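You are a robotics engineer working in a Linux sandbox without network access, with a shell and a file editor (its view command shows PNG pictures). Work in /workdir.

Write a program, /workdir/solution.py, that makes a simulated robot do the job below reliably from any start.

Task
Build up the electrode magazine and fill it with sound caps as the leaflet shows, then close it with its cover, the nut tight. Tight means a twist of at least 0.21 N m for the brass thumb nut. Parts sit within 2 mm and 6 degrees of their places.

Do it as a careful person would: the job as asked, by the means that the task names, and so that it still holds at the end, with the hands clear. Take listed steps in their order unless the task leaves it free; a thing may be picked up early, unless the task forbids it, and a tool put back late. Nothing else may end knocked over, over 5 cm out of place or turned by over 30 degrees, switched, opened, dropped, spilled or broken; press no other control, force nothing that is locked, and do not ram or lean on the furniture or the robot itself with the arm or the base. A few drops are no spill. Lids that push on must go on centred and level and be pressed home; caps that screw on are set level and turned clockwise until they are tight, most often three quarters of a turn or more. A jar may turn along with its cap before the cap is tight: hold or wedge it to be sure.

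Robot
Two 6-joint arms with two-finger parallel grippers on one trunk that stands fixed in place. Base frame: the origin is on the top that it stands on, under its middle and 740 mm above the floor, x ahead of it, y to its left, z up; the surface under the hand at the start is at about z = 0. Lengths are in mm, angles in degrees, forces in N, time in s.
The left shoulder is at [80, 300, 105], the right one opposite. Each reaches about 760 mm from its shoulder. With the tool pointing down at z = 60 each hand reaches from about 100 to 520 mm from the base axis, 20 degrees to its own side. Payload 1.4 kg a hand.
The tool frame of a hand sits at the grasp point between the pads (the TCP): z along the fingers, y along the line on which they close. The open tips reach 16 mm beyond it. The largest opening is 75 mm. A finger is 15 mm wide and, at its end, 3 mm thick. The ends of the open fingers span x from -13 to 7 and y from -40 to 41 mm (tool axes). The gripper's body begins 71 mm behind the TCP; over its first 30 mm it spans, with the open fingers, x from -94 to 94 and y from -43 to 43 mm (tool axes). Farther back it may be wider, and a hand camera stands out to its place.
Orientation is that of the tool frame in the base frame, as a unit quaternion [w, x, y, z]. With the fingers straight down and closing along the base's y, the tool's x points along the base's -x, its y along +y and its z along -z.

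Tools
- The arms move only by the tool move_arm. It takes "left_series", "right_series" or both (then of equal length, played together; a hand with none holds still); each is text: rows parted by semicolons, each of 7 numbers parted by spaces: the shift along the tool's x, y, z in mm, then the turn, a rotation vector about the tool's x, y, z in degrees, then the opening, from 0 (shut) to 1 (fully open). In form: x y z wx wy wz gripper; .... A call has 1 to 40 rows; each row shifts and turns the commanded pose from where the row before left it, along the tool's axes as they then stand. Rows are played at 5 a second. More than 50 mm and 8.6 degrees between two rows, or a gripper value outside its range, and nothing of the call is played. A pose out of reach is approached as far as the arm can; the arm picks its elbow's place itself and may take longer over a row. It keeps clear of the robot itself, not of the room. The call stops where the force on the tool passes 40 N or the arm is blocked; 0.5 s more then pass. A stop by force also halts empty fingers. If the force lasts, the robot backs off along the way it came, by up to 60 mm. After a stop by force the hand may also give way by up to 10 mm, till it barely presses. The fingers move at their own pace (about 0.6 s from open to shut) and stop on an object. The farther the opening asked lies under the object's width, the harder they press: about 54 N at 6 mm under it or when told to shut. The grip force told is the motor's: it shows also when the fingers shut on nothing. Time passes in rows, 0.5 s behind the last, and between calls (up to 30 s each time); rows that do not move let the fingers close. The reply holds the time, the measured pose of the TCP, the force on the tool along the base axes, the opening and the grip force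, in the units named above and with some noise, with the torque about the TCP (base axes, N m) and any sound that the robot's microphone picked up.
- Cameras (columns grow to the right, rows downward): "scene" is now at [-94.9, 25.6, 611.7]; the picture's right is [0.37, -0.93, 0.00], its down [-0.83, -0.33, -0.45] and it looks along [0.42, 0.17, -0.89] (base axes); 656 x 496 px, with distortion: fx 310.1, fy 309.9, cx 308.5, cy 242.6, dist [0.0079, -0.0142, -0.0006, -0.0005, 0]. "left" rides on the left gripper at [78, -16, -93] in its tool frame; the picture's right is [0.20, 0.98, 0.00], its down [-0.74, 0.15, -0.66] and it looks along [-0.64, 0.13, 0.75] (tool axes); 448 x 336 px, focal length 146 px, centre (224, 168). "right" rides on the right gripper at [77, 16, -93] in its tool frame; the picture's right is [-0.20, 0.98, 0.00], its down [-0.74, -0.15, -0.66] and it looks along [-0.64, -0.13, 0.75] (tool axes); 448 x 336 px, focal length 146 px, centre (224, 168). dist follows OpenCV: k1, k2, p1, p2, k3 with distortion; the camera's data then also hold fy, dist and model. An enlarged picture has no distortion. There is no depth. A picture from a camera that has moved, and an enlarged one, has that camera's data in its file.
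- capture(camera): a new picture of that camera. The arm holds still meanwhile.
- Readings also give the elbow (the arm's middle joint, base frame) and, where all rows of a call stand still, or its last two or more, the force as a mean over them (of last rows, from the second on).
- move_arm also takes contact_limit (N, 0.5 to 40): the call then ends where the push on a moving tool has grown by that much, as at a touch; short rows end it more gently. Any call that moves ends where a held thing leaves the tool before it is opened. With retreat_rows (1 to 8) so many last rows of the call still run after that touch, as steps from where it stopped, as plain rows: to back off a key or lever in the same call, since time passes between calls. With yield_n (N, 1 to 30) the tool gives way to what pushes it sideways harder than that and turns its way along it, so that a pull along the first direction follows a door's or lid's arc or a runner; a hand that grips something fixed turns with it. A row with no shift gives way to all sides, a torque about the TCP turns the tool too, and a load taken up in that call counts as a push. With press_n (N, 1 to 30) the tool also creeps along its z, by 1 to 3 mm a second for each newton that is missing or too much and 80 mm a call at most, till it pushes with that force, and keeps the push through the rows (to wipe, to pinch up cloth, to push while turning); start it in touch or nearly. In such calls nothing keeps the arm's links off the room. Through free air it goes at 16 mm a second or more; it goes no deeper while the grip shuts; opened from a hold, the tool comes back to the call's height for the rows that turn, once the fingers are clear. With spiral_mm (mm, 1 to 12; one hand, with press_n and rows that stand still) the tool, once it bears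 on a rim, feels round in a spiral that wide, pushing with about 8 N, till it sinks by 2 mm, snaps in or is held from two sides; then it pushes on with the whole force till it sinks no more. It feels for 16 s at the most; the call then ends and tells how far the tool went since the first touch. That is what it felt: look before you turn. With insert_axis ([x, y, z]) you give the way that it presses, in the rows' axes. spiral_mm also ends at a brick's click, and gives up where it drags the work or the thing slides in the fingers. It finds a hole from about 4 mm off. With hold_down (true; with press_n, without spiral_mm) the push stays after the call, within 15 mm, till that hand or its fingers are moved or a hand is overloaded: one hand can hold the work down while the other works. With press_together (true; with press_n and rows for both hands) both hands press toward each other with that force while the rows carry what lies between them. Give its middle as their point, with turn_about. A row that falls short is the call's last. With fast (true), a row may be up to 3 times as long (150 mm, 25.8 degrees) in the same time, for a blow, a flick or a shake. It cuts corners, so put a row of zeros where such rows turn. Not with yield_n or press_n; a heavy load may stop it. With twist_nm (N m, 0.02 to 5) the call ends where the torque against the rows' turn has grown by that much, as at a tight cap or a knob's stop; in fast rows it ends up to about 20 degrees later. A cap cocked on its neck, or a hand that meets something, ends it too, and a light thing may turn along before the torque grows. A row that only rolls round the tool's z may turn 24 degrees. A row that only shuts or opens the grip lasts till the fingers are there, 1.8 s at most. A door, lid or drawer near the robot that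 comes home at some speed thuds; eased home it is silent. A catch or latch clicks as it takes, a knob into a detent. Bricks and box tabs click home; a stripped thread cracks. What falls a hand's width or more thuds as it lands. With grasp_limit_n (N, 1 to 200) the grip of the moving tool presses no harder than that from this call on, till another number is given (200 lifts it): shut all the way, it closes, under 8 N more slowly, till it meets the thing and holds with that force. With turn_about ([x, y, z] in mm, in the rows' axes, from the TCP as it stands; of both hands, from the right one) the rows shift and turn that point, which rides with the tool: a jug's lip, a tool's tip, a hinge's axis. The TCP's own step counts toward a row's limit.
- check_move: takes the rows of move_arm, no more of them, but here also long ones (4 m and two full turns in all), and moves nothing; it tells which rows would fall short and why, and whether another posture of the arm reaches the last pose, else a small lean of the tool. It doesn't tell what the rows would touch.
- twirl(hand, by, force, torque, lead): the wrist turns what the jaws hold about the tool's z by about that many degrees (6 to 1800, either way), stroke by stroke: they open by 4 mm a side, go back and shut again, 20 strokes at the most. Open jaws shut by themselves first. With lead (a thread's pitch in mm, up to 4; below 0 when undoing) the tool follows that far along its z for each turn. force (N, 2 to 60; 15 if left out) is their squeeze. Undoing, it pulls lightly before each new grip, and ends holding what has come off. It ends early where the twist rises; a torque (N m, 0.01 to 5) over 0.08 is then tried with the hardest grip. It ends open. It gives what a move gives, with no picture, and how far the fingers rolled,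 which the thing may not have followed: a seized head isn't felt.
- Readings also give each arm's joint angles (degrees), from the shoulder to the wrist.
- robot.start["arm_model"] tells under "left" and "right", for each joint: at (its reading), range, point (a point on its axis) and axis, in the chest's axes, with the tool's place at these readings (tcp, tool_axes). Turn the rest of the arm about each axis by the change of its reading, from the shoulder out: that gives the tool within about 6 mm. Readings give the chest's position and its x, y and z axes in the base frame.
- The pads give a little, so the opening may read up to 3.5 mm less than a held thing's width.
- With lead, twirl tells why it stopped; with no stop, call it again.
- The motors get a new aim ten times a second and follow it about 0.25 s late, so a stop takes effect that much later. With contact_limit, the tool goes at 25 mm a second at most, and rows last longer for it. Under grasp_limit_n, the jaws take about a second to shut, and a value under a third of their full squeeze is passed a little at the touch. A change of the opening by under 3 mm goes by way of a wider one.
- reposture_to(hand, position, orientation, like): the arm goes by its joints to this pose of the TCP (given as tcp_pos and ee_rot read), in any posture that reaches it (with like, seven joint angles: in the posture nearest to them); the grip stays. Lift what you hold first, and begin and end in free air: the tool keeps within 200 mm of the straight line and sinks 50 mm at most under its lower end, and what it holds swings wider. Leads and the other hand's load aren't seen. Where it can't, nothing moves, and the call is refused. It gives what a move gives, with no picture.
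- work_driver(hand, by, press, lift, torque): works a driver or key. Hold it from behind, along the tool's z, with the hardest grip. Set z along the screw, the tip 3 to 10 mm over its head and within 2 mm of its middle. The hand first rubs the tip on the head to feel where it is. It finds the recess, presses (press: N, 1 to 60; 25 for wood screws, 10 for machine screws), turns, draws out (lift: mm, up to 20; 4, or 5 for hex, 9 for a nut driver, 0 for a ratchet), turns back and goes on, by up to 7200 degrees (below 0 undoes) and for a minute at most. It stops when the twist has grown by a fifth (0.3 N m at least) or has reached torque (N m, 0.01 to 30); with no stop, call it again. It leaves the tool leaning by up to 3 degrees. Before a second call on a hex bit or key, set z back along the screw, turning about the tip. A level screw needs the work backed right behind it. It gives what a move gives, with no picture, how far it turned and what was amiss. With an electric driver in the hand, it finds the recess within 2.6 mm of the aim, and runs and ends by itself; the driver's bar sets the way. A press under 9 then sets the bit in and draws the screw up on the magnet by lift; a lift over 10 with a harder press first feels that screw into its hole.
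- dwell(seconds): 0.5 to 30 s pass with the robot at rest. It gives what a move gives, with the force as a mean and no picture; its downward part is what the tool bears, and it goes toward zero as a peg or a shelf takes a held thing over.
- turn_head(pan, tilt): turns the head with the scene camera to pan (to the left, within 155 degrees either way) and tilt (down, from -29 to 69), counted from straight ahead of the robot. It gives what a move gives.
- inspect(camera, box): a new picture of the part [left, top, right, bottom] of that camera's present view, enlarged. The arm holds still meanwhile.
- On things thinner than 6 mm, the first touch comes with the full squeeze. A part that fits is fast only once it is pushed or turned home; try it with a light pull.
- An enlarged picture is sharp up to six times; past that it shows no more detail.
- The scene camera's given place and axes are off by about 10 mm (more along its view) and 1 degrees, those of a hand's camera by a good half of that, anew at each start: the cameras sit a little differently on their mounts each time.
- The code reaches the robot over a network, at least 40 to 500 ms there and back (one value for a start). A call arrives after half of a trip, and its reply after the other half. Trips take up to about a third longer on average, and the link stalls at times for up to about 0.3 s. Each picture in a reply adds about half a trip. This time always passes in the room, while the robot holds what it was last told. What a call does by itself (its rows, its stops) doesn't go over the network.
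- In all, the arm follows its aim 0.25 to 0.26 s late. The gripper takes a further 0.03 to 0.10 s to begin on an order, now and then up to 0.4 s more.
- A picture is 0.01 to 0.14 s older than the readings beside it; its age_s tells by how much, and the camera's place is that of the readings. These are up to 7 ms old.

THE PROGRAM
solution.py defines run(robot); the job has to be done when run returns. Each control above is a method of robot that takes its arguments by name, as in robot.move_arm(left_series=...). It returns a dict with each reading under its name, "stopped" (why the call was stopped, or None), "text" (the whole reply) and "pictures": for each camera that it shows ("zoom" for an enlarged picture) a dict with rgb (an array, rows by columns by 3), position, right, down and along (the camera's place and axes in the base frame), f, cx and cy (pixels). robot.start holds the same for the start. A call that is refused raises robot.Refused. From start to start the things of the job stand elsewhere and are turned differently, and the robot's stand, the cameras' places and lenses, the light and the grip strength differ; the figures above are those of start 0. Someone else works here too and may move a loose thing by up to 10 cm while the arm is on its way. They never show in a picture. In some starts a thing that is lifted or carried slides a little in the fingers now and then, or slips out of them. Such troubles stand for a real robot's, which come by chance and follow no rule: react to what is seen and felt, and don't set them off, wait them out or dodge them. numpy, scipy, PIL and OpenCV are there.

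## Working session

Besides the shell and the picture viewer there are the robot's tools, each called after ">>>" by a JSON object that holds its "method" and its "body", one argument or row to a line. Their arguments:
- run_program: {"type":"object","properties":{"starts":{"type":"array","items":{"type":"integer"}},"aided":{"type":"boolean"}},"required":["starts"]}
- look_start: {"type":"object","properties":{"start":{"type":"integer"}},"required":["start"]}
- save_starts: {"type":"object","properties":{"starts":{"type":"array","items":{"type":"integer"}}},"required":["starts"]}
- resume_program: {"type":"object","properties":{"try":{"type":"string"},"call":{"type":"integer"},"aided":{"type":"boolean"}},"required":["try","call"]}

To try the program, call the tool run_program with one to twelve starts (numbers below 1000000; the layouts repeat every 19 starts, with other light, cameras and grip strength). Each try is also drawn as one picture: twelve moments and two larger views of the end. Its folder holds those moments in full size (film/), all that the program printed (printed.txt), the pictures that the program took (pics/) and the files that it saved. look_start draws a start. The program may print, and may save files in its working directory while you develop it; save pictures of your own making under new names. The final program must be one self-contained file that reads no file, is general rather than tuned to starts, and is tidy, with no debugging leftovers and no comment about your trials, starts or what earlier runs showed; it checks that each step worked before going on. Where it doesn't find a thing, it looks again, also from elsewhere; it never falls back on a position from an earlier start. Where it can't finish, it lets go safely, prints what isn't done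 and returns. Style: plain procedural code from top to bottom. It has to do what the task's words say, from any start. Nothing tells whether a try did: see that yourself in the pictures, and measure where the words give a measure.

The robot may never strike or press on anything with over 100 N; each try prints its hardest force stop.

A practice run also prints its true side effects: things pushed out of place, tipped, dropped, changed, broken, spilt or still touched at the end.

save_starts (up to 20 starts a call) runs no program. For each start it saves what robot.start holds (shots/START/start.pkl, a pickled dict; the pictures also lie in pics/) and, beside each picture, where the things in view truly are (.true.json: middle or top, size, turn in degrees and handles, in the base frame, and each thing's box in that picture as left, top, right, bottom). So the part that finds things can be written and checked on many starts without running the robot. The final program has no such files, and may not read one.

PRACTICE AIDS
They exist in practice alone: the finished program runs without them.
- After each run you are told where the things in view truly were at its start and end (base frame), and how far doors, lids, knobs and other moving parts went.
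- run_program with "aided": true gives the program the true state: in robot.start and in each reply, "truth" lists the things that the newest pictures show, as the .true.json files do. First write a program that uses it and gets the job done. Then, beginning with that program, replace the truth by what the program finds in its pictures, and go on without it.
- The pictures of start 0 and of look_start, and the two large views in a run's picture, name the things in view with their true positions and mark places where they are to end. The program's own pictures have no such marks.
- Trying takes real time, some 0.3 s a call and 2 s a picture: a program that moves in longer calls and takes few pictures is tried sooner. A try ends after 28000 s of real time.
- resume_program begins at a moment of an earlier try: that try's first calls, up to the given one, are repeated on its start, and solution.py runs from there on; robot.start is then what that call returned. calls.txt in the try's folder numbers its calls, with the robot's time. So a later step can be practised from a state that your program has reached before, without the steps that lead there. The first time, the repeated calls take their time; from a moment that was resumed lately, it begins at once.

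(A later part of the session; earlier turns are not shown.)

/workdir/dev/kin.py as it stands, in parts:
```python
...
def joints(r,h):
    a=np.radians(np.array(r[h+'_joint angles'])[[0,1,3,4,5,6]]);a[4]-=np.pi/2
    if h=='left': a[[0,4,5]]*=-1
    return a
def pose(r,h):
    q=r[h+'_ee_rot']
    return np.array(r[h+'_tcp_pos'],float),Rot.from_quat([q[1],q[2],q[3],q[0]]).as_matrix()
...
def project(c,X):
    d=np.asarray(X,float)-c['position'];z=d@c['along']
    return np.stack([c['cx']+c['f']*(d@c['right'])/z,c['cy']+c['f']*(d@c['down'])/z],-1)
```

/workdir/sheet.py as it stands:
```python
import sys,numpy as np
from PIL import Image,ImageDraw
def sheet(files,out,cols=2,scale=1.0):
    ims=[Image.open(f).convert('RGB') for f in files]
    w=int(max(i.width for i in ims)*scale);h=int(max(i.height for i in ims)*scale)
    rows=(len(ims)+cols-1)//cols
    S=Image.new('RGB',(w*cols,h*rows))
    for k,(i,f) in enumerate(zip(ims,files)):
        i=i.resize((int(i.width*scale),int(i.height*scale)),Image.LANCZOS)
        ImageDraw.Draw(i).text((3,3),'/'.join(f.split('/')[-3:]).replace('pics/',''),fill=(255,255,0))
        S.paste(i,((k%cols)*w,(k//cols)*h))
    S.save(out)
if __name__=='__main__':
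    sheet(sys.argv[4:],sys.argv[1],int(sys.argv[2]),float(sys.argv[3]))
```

>>> {"method": "run_program", "body": {
  "starts": [1,3],
  "aided": true
}}

```text
start 1: the program ran to its end; ended at 193 s after 181 calls; force stops 0; side effects: none; picture: runs/006_start1/film.png
truly, at the start (base frame, mm): black cap carrier middle [241.0, 49.0, 13.0], turned -177.0 degrees; red end stop middle [394.0, -143.0, 11.0], turned -99.0 degrees; domed copper cap middle [117.0, -147.0, 11.0], turned 77.0 degrees; domed copper cap middle [474.0, -221.0, 11.0], turned -20.0 degrees; pointed silver cap middle [207.0, -603.0, 12.0], turned 123.0 degrees; domed copper cap middle [344.0, -595.0, 11.0], turned -139.0 degrees; pointed silver cap middle [299.0, -588.0, 12.0], turned -36.0 degrees; domed copper cap middle [436.0, -306.0, 11.0], turned -40.0 degrees; domed copper cap middle [425.0, -208.0, 11.0], turned 25.0 degrees; pointed silver cap middle [184.0, -303.0, 8.0], turned -168.0 degrees; domed copper cap middle [413.0, -258.0, 11.0], turned 64.0 degrees; clear magazine cover middle [317.0, 264.0, 8.0], turned 127.0 degrees; brass thumb nut middle [150.0, -258.0, 9.0], turned -6.0 degrees; burnt welding cap middle [299.0, -353.0, 14.0], turned -90.0 degrees; blue cap tray middle [275.0, -425.0, 5.0], turned -90.0 degrees; burnt welding cap middle [251.0, -449.0, 14.0], turned -90.0 degrees
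truly, at the end (base frame, mm): black cap carrier middle [241.0, 49.0, 13.0], turned -177.0 degrees; red end stop middle [394.0, -143.0, 11.0], turned -99.0 degrees; domed copper cap middle [117.0, -147.0, 11.0], turned 77.0 degrees; domed copper cap middle [474.0, -221.0, 11.0], turned -20.0 degrees; pointed silver cap middle [207.0, -603.0, 12.0], turned 123.0 degrees; domed copper cap middle [344.0, -595.0, 11.0], turned -139.0 degrees; pointed silver cap middle [196.0, -455.0, 16.0], turned 17.0 degrees; pointed silver cap middle [299.0, -588.0, 12.0], turned -36.0 degrees; domed copper cap middle [436.0, -306.0, 11.0], turned -40.0 degrees; domed copper cap middle [425.0, -208.0, 11.0], turned 25.0 degrees; pointed silver cap middle [184.0, -303.0, 8.0], turned -168.0 degrees; domed copper cap middle [413.0, -258.0, 11.0], turned 64.0 degrees; clear magazine cover middle [317.0, 264.0, 8.0], turned 127.0 degrees; brass thumb nut middle [150.0, -258.0, 9.0], turned -6.0 degrees; burnt welding cap middle [299.0, -353.0, 14.0], turned -90.0 degrees; blue cap tray middle [275.0, -425.0, 5.0], turned -90.0 degrees
 83.  4. 89.] e [-0.03 -1.48 -1.54  1.62 -1.97  1.08] [ 0.07 -1.38 -1.54  1.62 -0.97  0.68] [-1. -1.  1. -1. -1.  1.] fk [-0.02  0.1  -0.47] None
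left [-28.  17.  87.  76.   3.  16.] e [-0.1   0.61 -0.74 -1.42  0.81  1.36] [-0.    0.61 -0.74 -1.42  0.81  1.16] [-1.  1. -1. -1.  1.  1.] fk [ 0.08 -0.1  -0.16] None
left [-55.   3.  97.  69.  -0.   2.] e [-0.38 -1.16  1.04 -1.84 -1.44 -1.58] [-0.28 -1.06  1.04 -1.44 -1.14 -0.88] [-1. -1.  1. -1. -1. -1.] fk [-0.09  0.05  0.29] None
left [-44. -21. 104.  76.   1.   5.] e [ 0.33 -0.07  1.13  1.26  0.39  0.9 ] [ 0.23 -0.07  1.03  1.16  0.39  0.9 ] [ 1. -1.  1.  1.  1.  1.] fk [-0.19 -0.01 -0.04] None
left [-61.  -8. 100.  71.  -9.  36.] e [-0.37  0.65 -1.47 -1.3  -1.4   1.87] [-0.37  0.65 -1.37 -1.2  -0.9   0.97] [-1.  1. -1. -1. -1.  1.] fk [0.13 0.13 0.09] None
left [-46.  -2. 100.  71.  13.  63.] e [ 0.48  0.73 -1.32 -0.98  2.61  3.02] [ 0.38  0.73 -1.32 -0.98  0.91  0.92] [1. 1. 1. 1. 1. 1.] fk [-0.13  0.16  0.16] None
left [-29. -10. 104.  66.  25.  56.] e [ 0.47 -0.95  0.84 -1.52  1.84 -1.25] [ 0.47 -0.95  0.84 -1.22  1.04 -0.85] [ 1. -1.  1. -1.  1. -1.] fk [-0.13 -0.1   0.3 ] None
left [-26.  -5. 103.  79.  28.  68.] e [-0.01  0.46 -0.64  2.25  1.2   1.61] [-0.01  0.46 -0.64  1.05  0.9   0.71] [ 1.  1. -1.  1.  1.  1.] fk [-0.32  0.24 -0.31] None
left [-24. -12. 103.  77.  32.  37.] e [ 0.72 -1.01 -0.48 -0.62  1.25 -2.33] [ 0.62 -0.91 -0.48 -0.62  1.15 -0.73] [ 1. -1. -1. -1.  1. -1.] fk [-0.16  0.17  0.31] None
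left [-15.  12.  92.  80.  35.  58.] e [ 0.46  0.91 -2.08  2.3   1.39  2.74] [ 0.46  0.91 -1.88  2.    0.99  1.44] [ 1.  1. -1.  1.  1.  1.] fk [-0.05  0.29 -0.06] None
left [-37.  10.  92.  58.  17.  82.] e [-0.13 -0.86 -1.03 -2.06 -1.36  1.85] [-0.13 -0.86 -1.03 -1.36 -0.76  1.15] [-1. -1. -1. -1. -1.  1.] fk [ 0.19  0.2  -0.19] None
left [-38. -31. 114.  70.  21.  64.] e [ 0.27  0.15  0.85  1.5   1.47 -0.92] [ 0.27  0.15  0.85  1.4   1.27 -0.52] [-1. -1.  1.  1.  1. -1.] fk [ 0.16 -0.09  0.32] None
left [-42. -25. 130.  60.  30.  67.] e [ 0.2   0.56  1.16 -1.76  1.57  1.64] [ 0.1   0.56  1.06 -1.66  1.07  1.34] [-1.  1.  1. -1.  1.  1.] fk [ 0.14  0.46 -0.1 ] None
left [-31.  13.  88.  74.  14. -59.] e [ 0.49  1.22 -1.71  1.7  -1.1  -2.38] [ 0.39  1.22 -1.61  1.5  -1.   -0.88] [ 1.  1. -1.  1. -1. -1.] fk [0.29 0.14 0.02] None
left [-49.  18.  76.  76.  -5. -70.] e [-0.17  1.45 -1.59  1.84 -2.57 -1.6 ] [-0.17  1.45 -1.59  1.54 -1.17 -1.  ] [-1.  1. -1.  1. -1. -1.] fk [-0.02 -0.02  0.06] None

start 3: the program ran to its end; ended at 158 s after 181 calls; force stops 0; side effects: none; picture: runs/006_start3/film.png
truly, at the start (base frame, mm): black cap carrier middle [228.0, 52.0, 13.0], turned -48.0 degrees; red end stop middle [118.0, -160.0, 11.0], turned 106.0 degrees; domed copper cap middle [64.0, -123.0, 11.0], turned -147.0 degrees; domed copper cap middle [412.0, -266.0, 11.0], turned 1.0 degrees; pointed silver cap middle [305.0, -526.0, 16.0], turned 3.0 degrees; domed copper cap middle [211.0, -400.0, 15.0], turned -163.0 degrees; pointed silver cap middle [191.0, -442.0, 16.0], turned -100.0 degrees; pointed silver cap middle [418.0, -188.0, 12.0], turned -141.0 degrees; domed copper cap middle [426.0, -327.0, 11.0], turned 87.0 degrees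; domed copper cap middle [223.0, -586.0, 11.0], turned -2.0 degrees; pointed silver cap middle [463.0, -513.0, 12.0], turned 127.0 degrees; domed copper cap middle [165.0, -303.0, 11.0], turned 0.0 degrees; clear magazine cover middle [339.0, 268.0, 8.0], turned 160.0 degrees; brass thumb nut middle [474.0, -241.0, 9.0], turned -148.0 degrees; burnt welding cap middle [255.0, -465.0, 14.0], turned -89.0 degrees; blue cap tray middle [279.0, -441.0, 5.0], turned -89.0 degrees
truly, at the end (base frame, mm): black cap carrier middle [228.0, 52.0, 13.0], turned -48.0 degrees; red end stop middle [118.0, -160.0, 11.0], turned 106.0 degrees; domed copper cap middle [64.0, -123.0, 11.0], turned -147.0 degrees; domed copper cap middle [412.0, -266.0, 11.0], turned 1.0 degrees; pointed silver cap middle [305.0, -526.0, 16.0], turned 3.0 degrees; domed copper cap middle [211.0, -400.0, 15.0], turned -163.0 degrees; pointed silver cap middle [191.0, -442.0, 16.0], turned -100.0 degrees; pointed silver cap middle [418.0, -188.0, 12.0], turned -141.0 degrees; domed copper cap middle [426.0, -327.0, 11.0], turned 87.0 degrees; domed copper cap middle [223.0, -586.0, 11.0], turned -2.0 degrees; pointed silver cap middle [463.0, -513.0, 12.0], turned 127.0 degrees; domed copper cap middle [165.0, -303.0, 11.0], turned 0.0 degrees; clear magazine cover middle [339.0, 268.0, 8.0], turned 160.0 degrees; brass thumb nut middle [474.0, -241.0, 9.0], turned -148.0 degrees; burnt welding cap middle [302.0, -368.0, 14.0], turned -89.0 degrees; blue cap tray middle [279.0, -441.0, 5.0], turned -89.0 degrees
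7.   0.  23.] e [ 0.38 -1.31  1.42 -2.44  1.55 -1.96] [ 0.38 -1.31  1.32 -1.84  1.15 -0.96] [ 1. -1.  1. -1.  1. -1.] fk [-0.04 -0.37 -0.72] None
left [-54.  -4.  96.  79.   1.  14.] e [-0.78 -1.32  1.54 -0.81 -0.21  0.58] [-0.68 -1.32  1.44 -0.81 -0.21  0.28] [-1. -1.  1. -1.  1.  1.] fk [-0.09  0.04  0.01] None
left [-47.  -4. 102.  71.  13.  61.] e [ 0.12 -1.07  0.96 -1.4   1.31  2.25] [ 0.12 -1.07  0.86 -1.3   0.91  0.35] [ 1. -1.  1. -1.  1.  1.] fk [-0.08 -0.19 -0.11] None
left [-35. -20. 106.  71.  13.  42.] e [ 0.23 -0.25  0.97 -0.97  0.85 -2.08] [ 0.23 -0.25  0.87 -0.97  0.75 -1.18] [ 1. -1.  1. -1.  1. -1.] fk [-0.01 -0.17 -0.2 ] None
left [-31. -24. 123.  55.  10.  31.] e [-0.12 -0.63  1.11 -2.54 -0.96 -1.88] [-0.32 -0.63  1.11 -1.74 -0.96 -1.38] [ 1. -1.  1. -1. -1. -1.] fk [0.28 0.25 0.12] None
left [-16. -14. 124.  48.  33.  83.] e [ 0.65  1.03  0.87 -1.19  2.11  2.96] [ 0.35  0.93  0.87 -1.09  1.01  0.66] [ 1.  1.  1. -1.  1.  1.] fk [0.17 0.25 0.19] None
left [-34.  16.  79.  77.  21.  85.] e [-0.3   1.04 -1.16  2.9  -1.59  0.66] [-0.3   0.94 -0.86  0.7  -0.99  0.56] [-1.  1. -1.  1. -1.  1.] fk [0.15 0.19 0.13] None
left [-33.  16.  78.  79.  19.  68.] e [ 0.56  0.81 -1.04  0.92 -1.   -1.92] [ 0.56  0.81 -1.04  0.72 -0.8  -0.62] [ 1. -1. -1.  1. -1. -1.] fk [-0.13  0.03  0.11] None
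left [-47.  -0. 103.  68.  -1. -36.] e [-0.15 -1.12  0.78 -1.2  -1.03 -2.48] [-0.15 -1.12  0.78 -0.8  -0.63 -0.58] [-1. -1.  1. -1. -1. -1.] fk [ 0.15 -0.02  0.1 ] None
left [-48.   2. 104.  66.  -1. -61.] e [-0.58  0.77  1.39 -1.27 -0.66 -2.76] [-0.58  0.77  1.29 -1.17 -0.76 -1.06] [-1.  1.  1. -1. -1. -1.] fk [0.16 0.13 0.12] None
left [-45. -13. 104.  75.  -2. -50.] e [-0.04 -0.7   1.09  1.12 -1.04  1.24] [-0.04 -0.7   1.09  0.62 -1.04  0.44] [ 1. -1. -1.  1. -1.  1.] fk [ 0.42 -0.07  0.05] None
left [-59. -10. 114.  49.  -1. -23.] e [-0.49  0.9   0.65 -1.79 -0.04  1.75] [-0.49  0.9   0.65 -0.79 -0.04  0.75] [-1.  1.  1. -1.  1.  1.] fk [ 0.18 -0.16  0.37] None
left [-63. -46. 131.  64.  -3. -20.] e [-0.64 -0.66  0.95  1.82 -0.38  0.7 ] [-0.64 -0.66  0.65  1.72 -0.38  0.2 ] [-1. -1.  1.  1. -1.  1.] fk [ 0.   -0.08 -0.04] None
left [-70. -45. 141.  56. -18. -46.] e [-0.85 -0.05  1.29 -2.06 -2.13 -3.08] [-0.85 -0.05  1.29 -1.46 -1.33 -1.38] [-1.  1.  1. -1. -1. -1.] fk [-0.06  0.19  0.01] None
left [-12. -30. 118.  68.  15. -99.] e [ 1.11  0.39 -0.98  1.37  1.95 -1.07] [ 1.11  0.39 -0.98  1.07  1.45 -0.17] [ 1.  1. -1.  1.  1. -1.] fk [ 0.06  0.15 -0.24] None
```

```bash
cd /workdir; d=$(ls -d runs/*start1 | tail -1); ls $d; cat $d/printed.txt | cut -c1-250
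```

```text
calls.txt
film
film.png
log.pkl
pics
printed.txt
solution.py
repost 1.1 [-0.04  0.29 -1.05  1.27 -1.1   1.16] 0.9180047512054443
repost 2.3 [-0.16  0.59 -1.55 -0.43  0.8  -1.56] 1.1094636917114258
right [62.  9. 85. 71. -4. -8.] e [ 0.09 -0.93 -1.61 -1.36 -0.9  -0.9 ] [-0.11 -0.93 -1.41 -1.36 -0.9  -0.8 ] [ 1. -1. -1. -1. -1. -1.] fk [-0.13 -0.07  0.2 ] None
right [66. -0. 89. 68.  3. -9.] e [ 0.35 -0.35  0.95 -1.86  1.87 -0.78] [ 0.35 -0.35  0.85 -1.66  1.47 -0.58] [ 1. -1.  1. -1.  1. -1.] fk [0.19 0.11 0.18] None
right [63. -5. 91. 72.  2. 12.] e [-0.5  -1.02  1.    1.47  0.52  2.17] [-0.5  -1.02  0.9   1.37  0.52  0.87] [-1. -1.  1.  1. -1.  1.] fk [ 0.21 -0.02 -0.05] None
right [ 66.  22.  65.  73. -11.  12.] e [ 0.36  1.14 -2.21  2.07 -1.5   0.62] [ 0.36  1.14 -2.21  2.07 -1.2   0.62] [ 1.  1. -1.  1. -1. -1.] fk [ 0.13 -0.1  -0.02] None
right [ 39.  14.  74.  81. -23.   7.] e [ 0.12 -1.75  0.96  1.47 -1.98 -0.76] [ 0.22 -1.75  0.96  1.17 -1.28 -0.56] [-1. -1.  1.  1. -1. -1.] fk [ 0.65 -0.12 -0.5 ] None
right [ 42.  14.  79.  70. -27. -48.] e [ 0.45 -1.59  0.92 -1.69 -1.29 -2.16] [ 0.45 -1.59  0.72 -1.39 -1.19 -0.76] [ 1. -1.  1. -1. -1. -1.] fk [-0.31 -0.17 -0.54] None
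right [ 58.  13.  77.  81. -24. -49.] e [ 0.43 -1.61  0.13  1.57  1.58 -0.54] [ 0.23 -1.61  0.13  1.07  1.28 -0.54] [ 1. -1. -1.  1.  1. -1.] fk [-0.4   0.11 -0.24] None
right [ 64.  34.  62.  83. -19. -33.] e [ 0.21  1.14 -1.68  1.69  1.74  1.68] [ 0.11  1.14 -0.98  1.09  1.14  0.58] [ 1.  1. -1.  1.  1.  1.] fk [-0.35  0.38  0.4 ] None
right [ 61.  29.  53.  80.   5. -56.] e [-0.22 -1.96 -0.14 -1.69  2.11 -1.77] [-0.22 -1.96 -0.04 -1.69  1.41 -0.77] [-1. -1. -1. -1.  1. -1.] fk [-0.02  0.3   0.1 ] None
right [ 56.  23.  65.  74.  -4. -67.] e [-0.13 -2.11  0.88 -1.83 -1.96 -1.76] [-0.13 -2.01  0.68 -1.03 -1.06 -0.66] [-1. -1.  1. -1. -1. -1.] fk [ 0.22  0.21 -0.21] None
right [ 44.  -4.  93.  64. -21. -43.] e [-0.26 -1.26  1.27 -2.11 -1.99  1.75] [-0.26 -1.16  1.07 -1.41 -1.19  0.95] [-1. -1.  1. -1. -1.  1.] fk [0.25 0.03 0.36] None
right [ 56.   2. 107.  41.  -8. -47.] e [ 0.39  0.74  1.03 -3.08  2.03 -0.91] [ 0.39  0.74  0.83 -1.48  1.33 -0.51] [ 1.  1.  1. -1.  1. -1.] fk [-0.06 -0.35 -0.41] None
right [ 54. -18. 115.  46.  -6. -29.] e [-0.53 -0.93  1.69  1.47  1.3   1.55] [-0.43 -0.93  1.39  1.17  1.2   0.45] [-1. -1.  1.  1.  1.  1.] fk [ 0.04 -0.16 -0.33] None
right [ 54. -11. 112.  45.   9. -21.] e [-0.68  0.61 -1.45  0.1   1.98  0.96] [-0.58  0.61 -1.25  0.1   1.28  0.56] [-1.  1. -1. -1.  1.  1.] fk [0.01 0.38 0.11] None
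right [ 58.  -7. 117.  37.  -1.  20.] e [ 0.14  0.38  1.34 -1.65 -1.49  1.53] [ 0.14  0.38  1.14 -1.35 -1.29  0.43] [ 1.  1.  1. -1. -1.  1.] fk [-0.2   0.18 -0.17] None
right [50.  5. 92. 82. -2. 53.] e [-0.5   1.05 -1.24  1.94 -0.49  1.01] [-0.5   0.75 -1.04  1.24 -0.49  0.41] [-1.  1. -1.  1. -1.  1.] fk [ 0.27  0.03 -0.14] None
right [52. -0. 90. 79.  1. 80.] e [ 0.38 -1.09 -0.97 -1.25  1.25  2.06] [ 0.38 -1.09 -0.97 -1.15  1.25  0.76] [ 1. -1. -1. -1.  1.  1.] fk [ 0.32 -0.25  0.01] None
right [57.  4. 93. 62.  7. 93.] e [ 0.34  0.87  0.75 -2.32  1.7   1.52] [ 0.34  0.87  0.75 -1.32  1.5   0.82] [ 1.  1.  1. -1.  1.  1.] fk [-0.    0.04  0.34] None
right [ 34.   8.  96.  60. -20.  93.] e [-0.19  0.88  0.7  -1.3  -2.88  0.52] [-0.09  0.78  0.7  -1.1  -1.18  0.52] [-1.  1.  1. -1. -1. -1.] fk [-0.28  0.05  0.1 ] None
right [ 27.  12. 105.  46. -25. 103.] e [-0.12  1.31  0.66 -2.5  -1.72  1.55] [-0.12  1.21  0.56 -1.6  -1.12  1.05] [-1.  1.  1. -1. -1.  1.] fk [-0.42 -0.12 -0.39] None
right [ 44.  -8. 109.  68. -11. 103.] e [ 0.56 -0.55  0.61  1.86  2.05 -0.3 ] [ 0.46 -0.55  0.41  1.16  1.25 -0.3 ] [ 1. -1.  1.  1.  1. -1.] fk [-0.36 -0.08 -0.08] None
right [ 39.  19.  79.  72. -10. 112.] e [-0.22  1.45 -1.84  2.18  1.25  1.2 ] [-0.22  1.45 -1.64  1.38  1.25  0.7 ] [-1.  1. -1.  1.  1.  1.] fk [-0.33  0.02  0.15] None
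right [68. 20. 70. 69. 10. 74.] e [ 0.05  0.87 -1.2  -1.42  1.6  -1.76] [ 0.05  0.87 -1.2  -1.32  1.3  -0.76] [ 1.  1. -1. -1.  1. -1.] fk [ 0.18 -0.13 -0.63] None
right [68. 43. 46. 77. 19. 71.] e [ 0.46  1.   -1.04  1.98  1.76 -0.78] [ 0.36  0.9  -0.84  0.98  1.16 -0.68] [ 1.  1. -1.  1.  1. -1.] fk [-0.43 -0.11 -0.58] None
right [78. 44. 44. 84. 27. 74.] e [-0.33  0.62 -0.59  1.46  1.6   0.63] [-0.33  0.62 -0.59  0.56  1.2   0.53] [ 1.  1. -1.  1.  1.  1.] fk [-0.38 -0.33  0.12] None
right [52. 37. 45. 83.  4. 89.] e [-0.03 -1.48 -1.54  1.62 -1.97  1.08] [ 0.07 -1.38 -1.54  1.62 -0.97  0.68] [-1. -1.  1. -1. -1.  1.] fk [-0.02  0.1  -0.47] None
left [-28.  17.  87.  76.   3.  16.] e [-0.1   0.61 -0.74 -1.42  0.81  1.36] [-0.    0.61 -0.74 -1.42  0.81  1.16] [-1.  1. -1. -1.  1.  1.] fk [ 0.08 -0.1  -0.16] None
left [-55.   3.  97.  69.  -0.   2.] e [-0.38 -1.16  1.04 -1.84 -1.44 -1.58] [-0.28 -1.06  1.04 -1.44 -1.14 -0.88] [-1. -1.  1. -1. -1. -1.] fk [-0.09  0.05  0.29] None
left [-44. -21. 104.  76.   1.   5.] e [ 0.33 -0.07  1.13  1.26  0.39  0.9 ] [ 0.23 -0.07  1.03  1.16  0.39  0.9 ] [ 1. -1.  1.  1.  1.  1.] fk [-0.19 -0.01 -0.04] None
left [-61.  -8. 100.  71.  -9.  36.] e [-0.37  0.65 -1.47 -1.3  -1.4   1.87] [-0.37  0.65 -1.37 -1.2  -0.9   0.97] [-1.  1. -1. -1. -1.  1.] fk [0.13 0.13 0.09] None
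left [-46.  -2. 100.  71.  13.  63.] e [ 0.48  0.73 -1.32 -0.98  2.61  3.02] [ 0.38  0.73 -1.32 -0.98  0.91  0.92] [1. 1. 1. 1. 1. 1.] fk [-0.13  0.16  0.16] None
left [-29. -10. 104.  66.  25.  56.] e [ 0.47 -0.95  0.84 -1.52  1.84 -1.25] [ 0.47 -0.95  0.84 -1.22  1.04 -0.85] [ 1. -1.  1. -1.  1. -1.] fk [-0.13 -0.1   0.3 ] None
left [-26.  -5. 103.  79.  28.  68.] e [-0.01  0.46 -0.64  2.25  1.2   1.61] [-0.01  0.46 -0.64  1.05  0.9   0.71] [ 1.  1. -1.  1.  1.  1.] fk [-0.32  0.24 -0.31] None
left [-24. -12. 103.  77.  32.  37.] e [ 0.72 -1.01 -0.48 -0.62  1.25 -2.33] [ 0.62 -0.91 -0.48 -0.62  1.15 -0.73] [ 1. -1. -1. -1.  1. -1.] fk [-0.16  0.17  0.31] None
left [-15.  12.  92.  80.  35.  58.] e [ 0.46  0.91 -2.08  2.3   1.39  2.74] [ 0.46  0.91 -1.88  2.    0.99  1.44] [ 1.  1. -1.  1.  1.  1.] fk [-0.05  0.29 -0.06] None
left [-37.  10.  92.  58.  17.  82.] e [-0.13 -0.86 -1.03 -2.06 -1.36  1.85] [-0.13 -0.86 -1.03 -1.36 -0.76  1.15] [-1. -1. -1. -1. -1.  1.] fk [ 0.19  0.2  -0.19] None
left [-38. -31. 114.  70.  21.  64.] e [ 0.27  0.15  0.85  1.5   1.47 -0.92] [ 0.27  0.15  0.85  1.4   1.27 -0.52] [-1. -1.  1.  1.  1. -1.] fk [ 0.16 -0.09  0.32] None
left [-42. -25. 130.  60.  30.  67.] e [ 0.2   0.56  1.16 -1.76  1.57  1.64] [ 0.1   0.56  1.06 -1.66  1.07  1.34] [-1.  1.  1. -1.  1.  1.] fk [ 0.14  0.46 -0.1 ] None
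left [-31.  13.  88.  74.  14. -59.] e [ 0.49  1.22 -1.71  1.7  -1.1  -2.38] [ 0.39  1.22 -1.61  1.5  -1.   -0.88] [ 1.  1. -1.  1. -1. -1.] fk [0.29 0.14 0.02] None
left [-49.  18.  76.  76.  -5. -70.] e [-0.17  1.45 -1.59  1.84 -2.57 -1.6 ] [-0.17  1.45 -1.59  1.54 -1.17 -1.  ] [-1.  1. -1.  1. -1. -1.] fk [-0.02 -0.02  0.06] None
```

```bash
cd /workdir; ls runs/006_start1/pics/*.png | tail -13; f=($(ls runs/006_start1/pics/*zoom.png | tail -8)); python3 sheet.py pics/a.png 2 1 ${f[0]} ${f[2]} ${f[4]} ${f[6]}; python3 sheet.py pics/b.png 2 1.4 ${f[1]} ${f[5]}
```

```text
runs/006_start1/pics/190_zoom.png
runs/006_start1/pics/194_scene.png
runs/006_start1/pics/195_zoom.png
runs/006_start1/pics/196_zoom.png
runs/006_start1/pics/198_scene.png
runs/006_start1/pics/199_zoom.png
runs/006_start1/pics/200_zoom.png
runs/006_start1/pics/202_scene.png
runs/006_start1/pics/203_zoom.png
runs/006_start1/pics/204_zoom.png
runs/006_start1/pics/206_scene.png
runs/006_start1/pics/207_zoom.png
runs/006_start1/pics/208_zoom.png
```

View /workdir/pics/a.png

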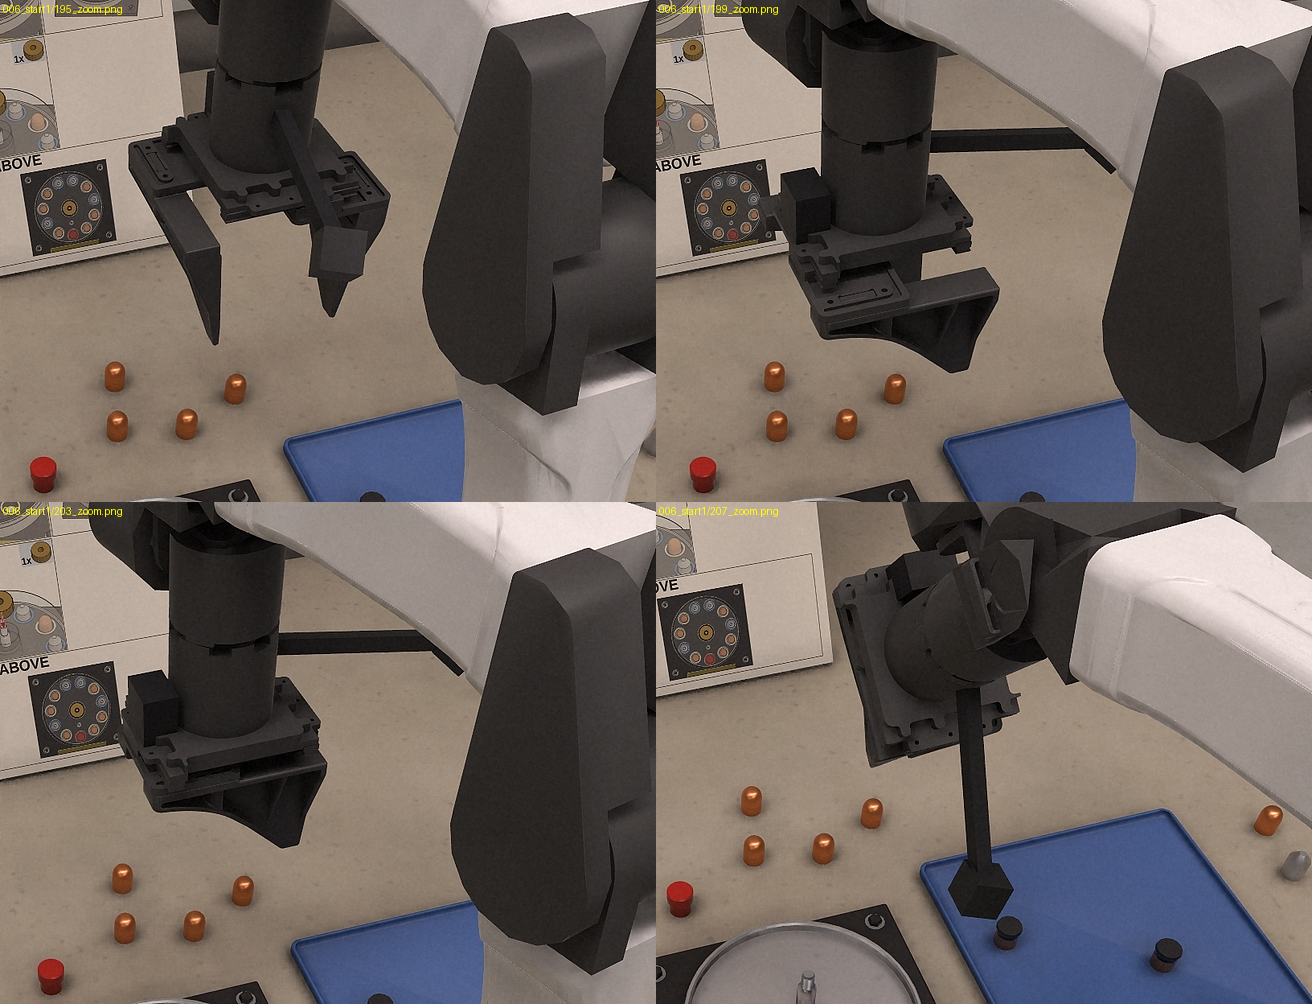

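View /workdir/pics/b.png

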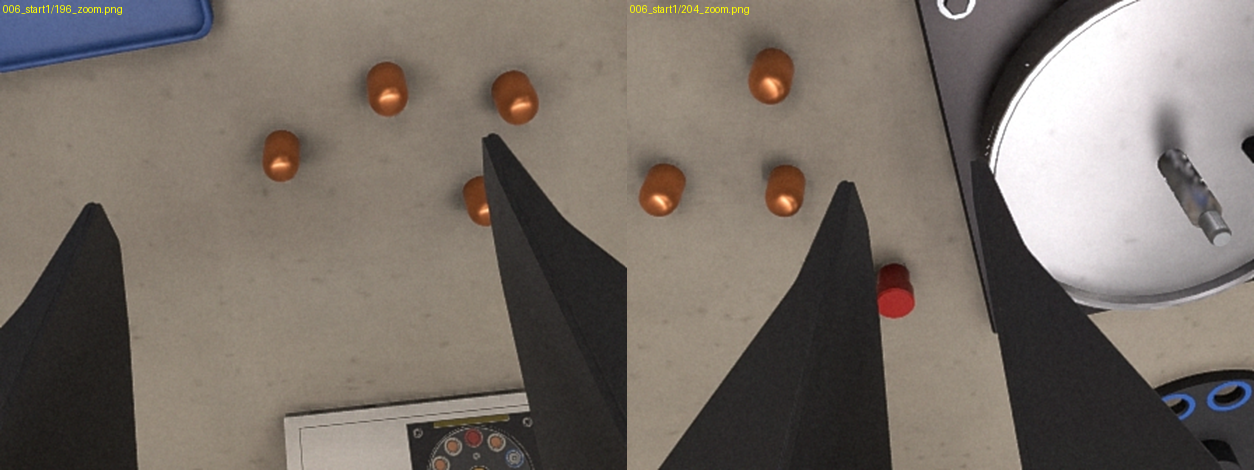

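```bash
cd /workdir; cat > dev/vis.py <<'EOF'
import cv2,json
from scipy.optimize import least_squares
from scipy import ndimage as ndi
def load(path):
    c=json.load(open(path+'.json'))
    for k in ('position','right','down','along'): c[k]=np.array(c[k])
    c['rgb']=cv2.imread(path+'.png')[:,:,::-1].copy();return c
def camR(c):
    M=np.stack([c['right'],c['down'],c['along']],1);u,_,v=np.linalg.svd(M);return u@v
def moved(c,x):
    R=Rot.from_rotvec(x[3:6]).as_matrix()@camR(c)
    return dict(c,position=c['position']+x[:3],right=R[:,0],down=R[:,1],along=R[:,2])
def ray(c,uv):
    uv=np.asarray(uv,float)
    return c['along']+((uv[...,:1]-c['cx'])*c['right']+(uv[...,1:]-c['cy'])*c['down'])/c['f']
def onplane(c,uv,z):
    d=ray(c,uv);return c['position']+d*((z-c['position'][2])/d[...,2:])
def circle(c,r,n=48):
    a=np.arange(n)*2*np.pi/n;N=np.stack([np.cos(a),np.sin(a),0*a],1);return np.asarray(c)+r*N,N
def sample(img,uv):
    s=uv.shape[:-1];m=uv.reshape(-1,uv.shape[-2],2).astype(np.float32)
    return cv2.remap(img,m,None,cv2.INTER_LINEAR,borderMode=cv2.BORDER_REPLICATE).reshape(s+img.shape[2:])
def find_edges(img,uv,n,reach,sign=0):
    t=np.arange(-reach-1,reach+1.01,.5)
    p=sample(img,uv[:,None]+t[None,:,None]*n[:,None])
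    g=p[:,2:]-p[:,:-2];t=t[1:-1]
    if g.ndim==3: g=np.linalg.norm(g,axis=2)
    else: g=np.abs(g) if np.all(sign==0) else g*np.reshape(sign,(-1,1))
    k=g[:,1:-1].argmax(1)+1;i=np.arange(len(g));a,b,c=g[i,k-1],g[i,k],g[i,k+1]
    return t[k]+.5*np.clip(.5*(a-c)/np.minimum(a-2*b+c,-1e-6),-1,1),b
def normals2d(c,X,N):
    T=np.cross([0,0,1],N);uv=project(c,X);t=project(c,X+.1*T)-uv;n=np.stack([t[:,1],-t[:,0]],1);n/=np.linalg.norm(n,axis=1)[:,None]
    return uv,n*np.sign(((project(c,X+.1*N)-uv)*n).sum(1))[:,None]
def draw(c,curves,path,scale=2):
    im=cv2.resize(c['rgb'][:,:,::-1],None,fx=scale,fy=scale,interpolation=cv2.INTER_CUBIC)
    for X in curves:
        for u,v in (project(c,X) if X.shape[-1]==3 else X): cv2.circle(im,(int((u+.5)*scale*16-8),int((v+.5)*scale*16-8)),14,(0,255,0),-1,cv2.LINE_AA,4)
    cv2.imwrite(path,im)
EOF
cat > t2.py <<'EOF'
exec(open('dev/kin.py').read());exec(open('dev/vis.py').read())
c=load('runs/003_start1/pics/006_zoom')
px=np.array([[141,297],[173,372],[251,416],[347,411],[428,359],[467,279],[453,201],[395,146],[311,129],[225,154],[161,216]])
zt=8
P=onplane(c,px,zt);C=P.mean(0);print(C,np.linalg.norm(P-C,axis=1),np.degrees(np.arctan2(*(P-C).T[1::-1])))
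img=cv2.GaussianBlur(c['rgb'].astype(np.float32),(0,0),.8)
def fitc(c,img,C,r,z,sel=None,reach=4,fix=None):
    for it in range(4):
        X,N=circle([C[0],C[1],z],r,72)
        if sel is not None: m=sel(N);X,N=X[m],N[m]
        uv,n=normals2d(c,X,N);d,s=find_edges(img,uv,n,reach if it<2 else 2);E=uv+d[:,None]*n
        if fix is None:
            f=lambda x:np.linalg.norm(onplane(c,E,z)[:,:2]-x[:2],axis=1)-x[2]
            o=least_squares(f,[C[0],C[1],r],loss='cauchy',f_scale=.1);C=o.x[:2];r=o.x[2]
        else:
            f=lambda x:np.linalg.norm(onplane(c,E,x[1])[:,:2]-C[:2],axis=1)-x[0]
            o=least_squares(f,[r,z],loss='cauchy',f_scale=.1);r,z=o.x
    return np.r_[C[:2],z],r,np.median(np.abs(o.fun))
if __name__=='__main__':
  cur=[];Q=[]
  for p in P:
    a=fitc(c,img,p,12.5,zt);b=fitc(c,img,p,9,zt,reach=3);print(a,b[1]);Q.append(a[0]);cur+=[circle(*a[:2])[0],circle(*b[:2])[0]]
  Q=np.array(Q);C=Q.mean(0);print(C,np.linalg.norm(Q-C,axis=1),np.diff(np.unwrap(np.arctan2(*(Q-C).T[1::-1])))*57.296)
  for name,r,z,sel in (('outer',71.5,zt,lambda N:N[:,0]>.2),('outerb',71.5,0,lambda N:N[:,0]<-.3),('hub',18,25,None),('bore',6.5,25,None)):
    a=fitc(c,img,C,r,z,sel,fix=1);print(name,a);cur.append(circle(*a[:2])[0])
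  a=fitc(c,img,onplane(c,[216,284],zt),4,zt);print('pinhole',a,np.linalg.norm(a[0]-C),np.degrees(np.arctan2(*(a[0]-C)[1::-1])));cur.append(circle(*a[:2])[0])
  draw(c,cur,'pics/a.png')
EOF
python3 t2.py
```

```text
[257.58  68.15   8.  ] [58.06 57.93 58.09 58.41 58.41 58.3  58.01 58.01 58.24 58.55 58.45] [  93.94  126.61  159.78 -167.75 -135.31 -102.31  -69.79  -36.87   -3.99   28.54   61.27]
(array([253.62, 126.22,   8.  ]), np.float64(12.847911079975427), np.float64(0.04303829073131116)) 9.699611626409528
(array([222.83, 114.67,   8.  ]), np.float64(12.848876355779284), np.float64(0.02661052420443344)) 9.693099310017626
(array([203.13,  88.41,   8.  ]), np.float64(12.831363423766998), np.float64(0.03502047151656207)) 9.686888638422559
(array([200.74,  55.77,   8.  ]), np.float64(12.811991644241488), np.float64(0.031468962992257765)) 9.658537061793485
(array([216.36,  27.13,   8.  ]), np.float64(12.826927012230422), np.float64(0.0290926524761721)) 9.676641028178713
(array([245.11,  11.52,   8.  ]), np.float64(12.806187350949733), np.float64(0.0327281120863665)) 9.668924645454391
(array([277.84,  13.91,   8.  ]), np.float64(12.82329489418667), np.float64(0.03155322918000003)) 9.70275977536946
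(array([304.15,  33.57,   8.  ]), np.float64(12.853654258249017), np.float64(0.039402355880384654)) 9.701602174325744
(array([315.73,  64.27,   8.  ]), np.float64(12.854173150021147), np.float64(0.04020935229848632)) 9.70615275891532
(array([308.87,  96.23,   8.  ]), np.float64(12.839821392523953), np.float64(0.03498474778759242)) 9.731482295169101
(array([285.69, 119.35,   8.  ]), np.float64(12.869694303940134), np.float64(0.03908949307703491)) 9.714896394985876
[257.64  68.28   8.  ] [58.08 58.   58.11 58.26 58.29 58.12 58.   58.03 58.23 58.36 58.27] [32.91 32.85 32.66 32.52 32.64 32.83 32.89 32.78 32.57 32.6 ]
outer (array([257.64,  68.28,   9.07]), np.float64(71.51192369190161), np.float64(0.09800297612092379))
outerb (array([257.64,  68.28,  -0.65]), np.float64(71.98372966065484), np.float64(0.04054278250892196))
hub (array([257.64,  68.28,  23.44]), np.float64(17.70828061805922), np.float64(0.1527258290656146))
bore (array([257.64,  68.28,  24.22]), np.float64(6.430893911277796), np.float64(0.06861287119708903))
pinhole (array([255.3 , 100.18,   8.  ]), np.float64(4.424082719474971), np.float64(0.035567748848526204)) 31.991873700647115 94.18654141308582
```

View /workdir/pics/a.png

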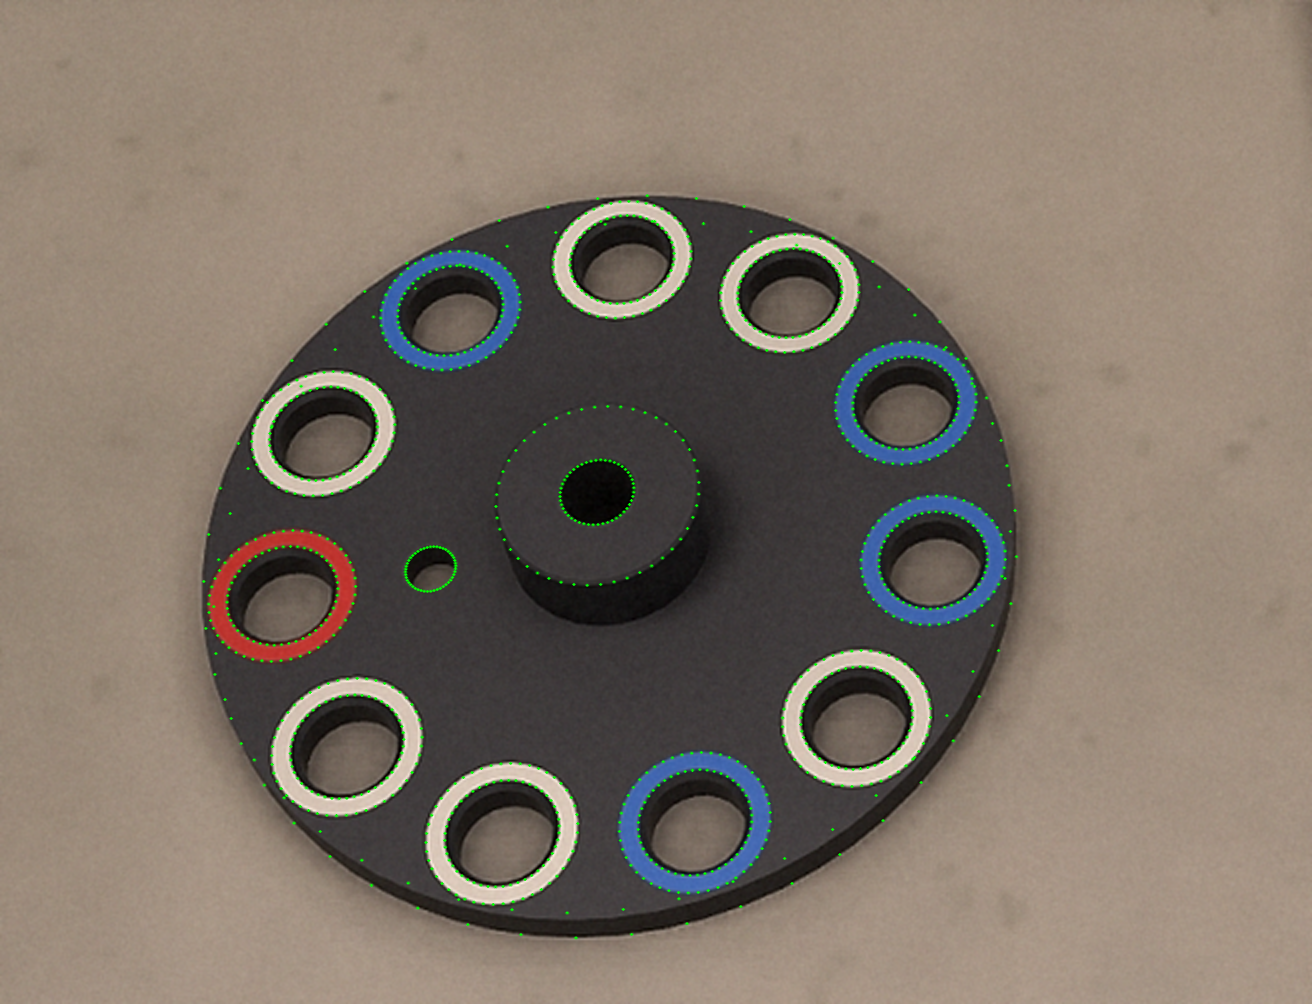

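```bash
cd /workdir; cat > t3.py <<'EOF'
exec(open('dev/kin.py').read());exec(open('dev/vis.py').read())
def ortho(c,C,half,z,res=1.):
    g=np.arange(-half,half,res);X=np.stack(np.broadcast_arrays(C[0]+g[None,:],C[1]+g[:,None],z),-1)
    return sample(c['rgb'].astype(np.float32),project(c,X)),g
def ring_peaks(c,C,z=8):
    o,g=ortho(c,C,120,z);v=np.log(o.max(2)+15)
    yy,xx=np.mgrid[-17:18,-17:18];r=np.hypot(xx,yy)
    k=np.exp(-.5*((r-11.2)/1.2)**2);k/=k.sum();k2=np.exp(-.5*((r-15)/1.)**2)+.7*np.exp(-.5*((r-8.3)/.8)**2);k-=k2/k2.sum()
    s=cv2.filter2D(v,-1,k);m=(s==ndi.maximum_filter(s,19));i,j=np.nonzero(m);o_=np.argsort(-s[i,j])[:14]
    red=(o[...,0]-o[...,1])/(o.sum(2)+30);red=cv2.filter2D(red,-1,np.maximum(k,0))
    return np.array([[C[0]+g[b],C[1]+g[a],z] for a,b in zip(i[o_],j[o_])]),s[i,j][o_],red[i,j][o_]
def rings(C,yaw,z=8):
    a=yaw+np.arange(11)*2*np.pi/11;return np.stack([C[0]+58*np.cos(a),C[1]+58*np.sin(a),z+0*a],1)
def refine(c,H,reaches=(4,2,1.5)):
    img=cv2.GaussianBlur(c['rgb'].astype(np.float32).max(2),(0,0),.7)
    X=[];N=[];S=[]
    for h in H:
        for r,s in ((12.8,-1),(9.7,1)):
            a,b=circle(h,r,24);X.append(a);N.append(b);S+=[s]*24
    X=np.vstack(X);N=np.vstack(N);S=np.array(S)
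    for reach in reaches:
        uv,n=normals2d(c,X,N);d,s=find_edges(img,uv,n,reach,S);E=uv+d[:,None]*n
        m=(s>5)&(uv.min(1)>3)&(uv[:,0]<img.shape[1]-4)&(uv[:,1]<img.shape[0]-4)
        f=lambda x:((project(moved(c,x),X[m])-E[m])*n[m]).sum(1)-x[6]*S[m]
        o=least_squares(f,np.zeros(7),loss='cauchy',f_scale=.3,x_scale=[1,1,1,.005,.005,.005,1]);c=moved(c,o.x)
    return c,np.median(np.abs(o.fun)),m.mean()
if __name__=='__main__':
  for st,C,yaw in ((1,[241,49],-177),(3,[228,52],-48)):
    log=pickle.load(open(f'runs/006_start{st}/log.pkl','rb'));H=rings(C,np.radians(yaw-90));out=[]
    for k,l in enumerate(log):
        c=l['zoom'];P,s,red=ring_peaks(c,C)
        best=None
        for i in range(len(P)):
            for j in range(11):
                sh=P[i]-H[j]
                if np.linalg.norm(sh)>45: continue
                D=np.linalg.norm(P[:,None]-(H+sh)[None],axis=2);sc=(np.exp(-(D.min(1)/9)**2)*s).sum()
                if best is None or sc>best[0]: best=(sc,D)
        D=best[1];m=D.min(1)<12;uv=project(c,P[m]);Hm=H[D.argmin(1)[m]]
        o=least_squares(lambda x:np.r_[(project(moved(c,x),Hm)-uv).ravel(),x[3:]*5],np.zeros(6),loss='cauchy',f_scale=2)
        c2,e,fr=refine(moved(c,o.x),H)
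        w=np.degrees(Rot.from_matrix(camR(c2)@camR(c).T).as_rotvec())
        if st==1 and k%2==0: print(l['h'],m.sum(),'%.2f %.2f'%(e,fr),c2['position']-c['position'],w)
        if e<.3 and fr>.7: out.append(dict(h=l['h'],q=joints(l['r2'],l['h']),pose=pose(l['r2'],l['h']),given=(c['position'],camR(c)),true=(c2['position'],camR(c2)),e=l['q']-joints(l['r2'],l['h']),C=C))
    print(len(out));pickle.dump(out,open(f'cal{st}.pkl','wb'))
EOF
python3 t3.py
```

```text
right 13 0.12 1.00 [  7.55 -14.04   6.23] [-3.64  1.33  1.1 ]
right 12 0.13 1.00 [  5.59 -14.96   2.54] [-3.43  1.    1.46]
right 12 0.13 1.00 [ 5.31 -9.52  6.51] [-2.34  1.98  0.9 ]
right 12 0.13 1.00 [ 10.79 -16.14   4.22] [-3.08  1.53  1.03]
right 11 0.12 0.99 [  7.28 -12.66   2.85] [-3.71  1.82  1.35]
right 13 0.13 1.00 [  4.83 -14.8    1.1 ] [-3.01  2.12  1.34]
right 10 0.14 0.95 [  5.7 -16.1  -1.8] [-3.38  1.52  1.43]
right 9 0.14 1.00 [  5.72 -15.5   -0.15] [-3.54  1.    0.92]
right 11 0.12 1.00 [ 7.08 -5.98  0.03] [-3.09  1.68  1.05]
right 11 0.12 1.00 [ 8.86 -2.88 -1.09] [-2.62  1.84  1.01]
right 11 0.12 1.00 [11.81 -3.95 -3.  ] [-2.92  1.71  0.75]
right 11 0.13 1.00 [  5.42 -10.68  -3.38] [-3.67  0.64  1.11]
right 11 0.12 1.00 [  5.34 -12.65  -4.25] [-4.05  0.1   1.54]
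left 12 0.13 1.00 [3.61 1.81 4.64] [ 2.09 -0.27 -0.34]
left 13 0.12 1.00 [1.44 2.37 1.26] [ 2.22 -1.01  0.01]
left 13 0.13 1.00 [3.23 1.44 4.2 ] [ 1.91 -0.55 -0.39]
left 11 0.14 1.00 [3.13 1.87 3.45] [ 1.44 -0.23 -0.25]
left 11 0.14 0.99 [3.75 2.06 3.15] [ 1.33 -0.2  -0.26]
left 11 0.12 1.00 [2.37 3.86 1.94] [ 1.71 -0.44  0.25]
left 11 0.12 1.00 [ 0.3   1.21 -2.75] [ 2.73 -0.46 -0.56]
40
40
```

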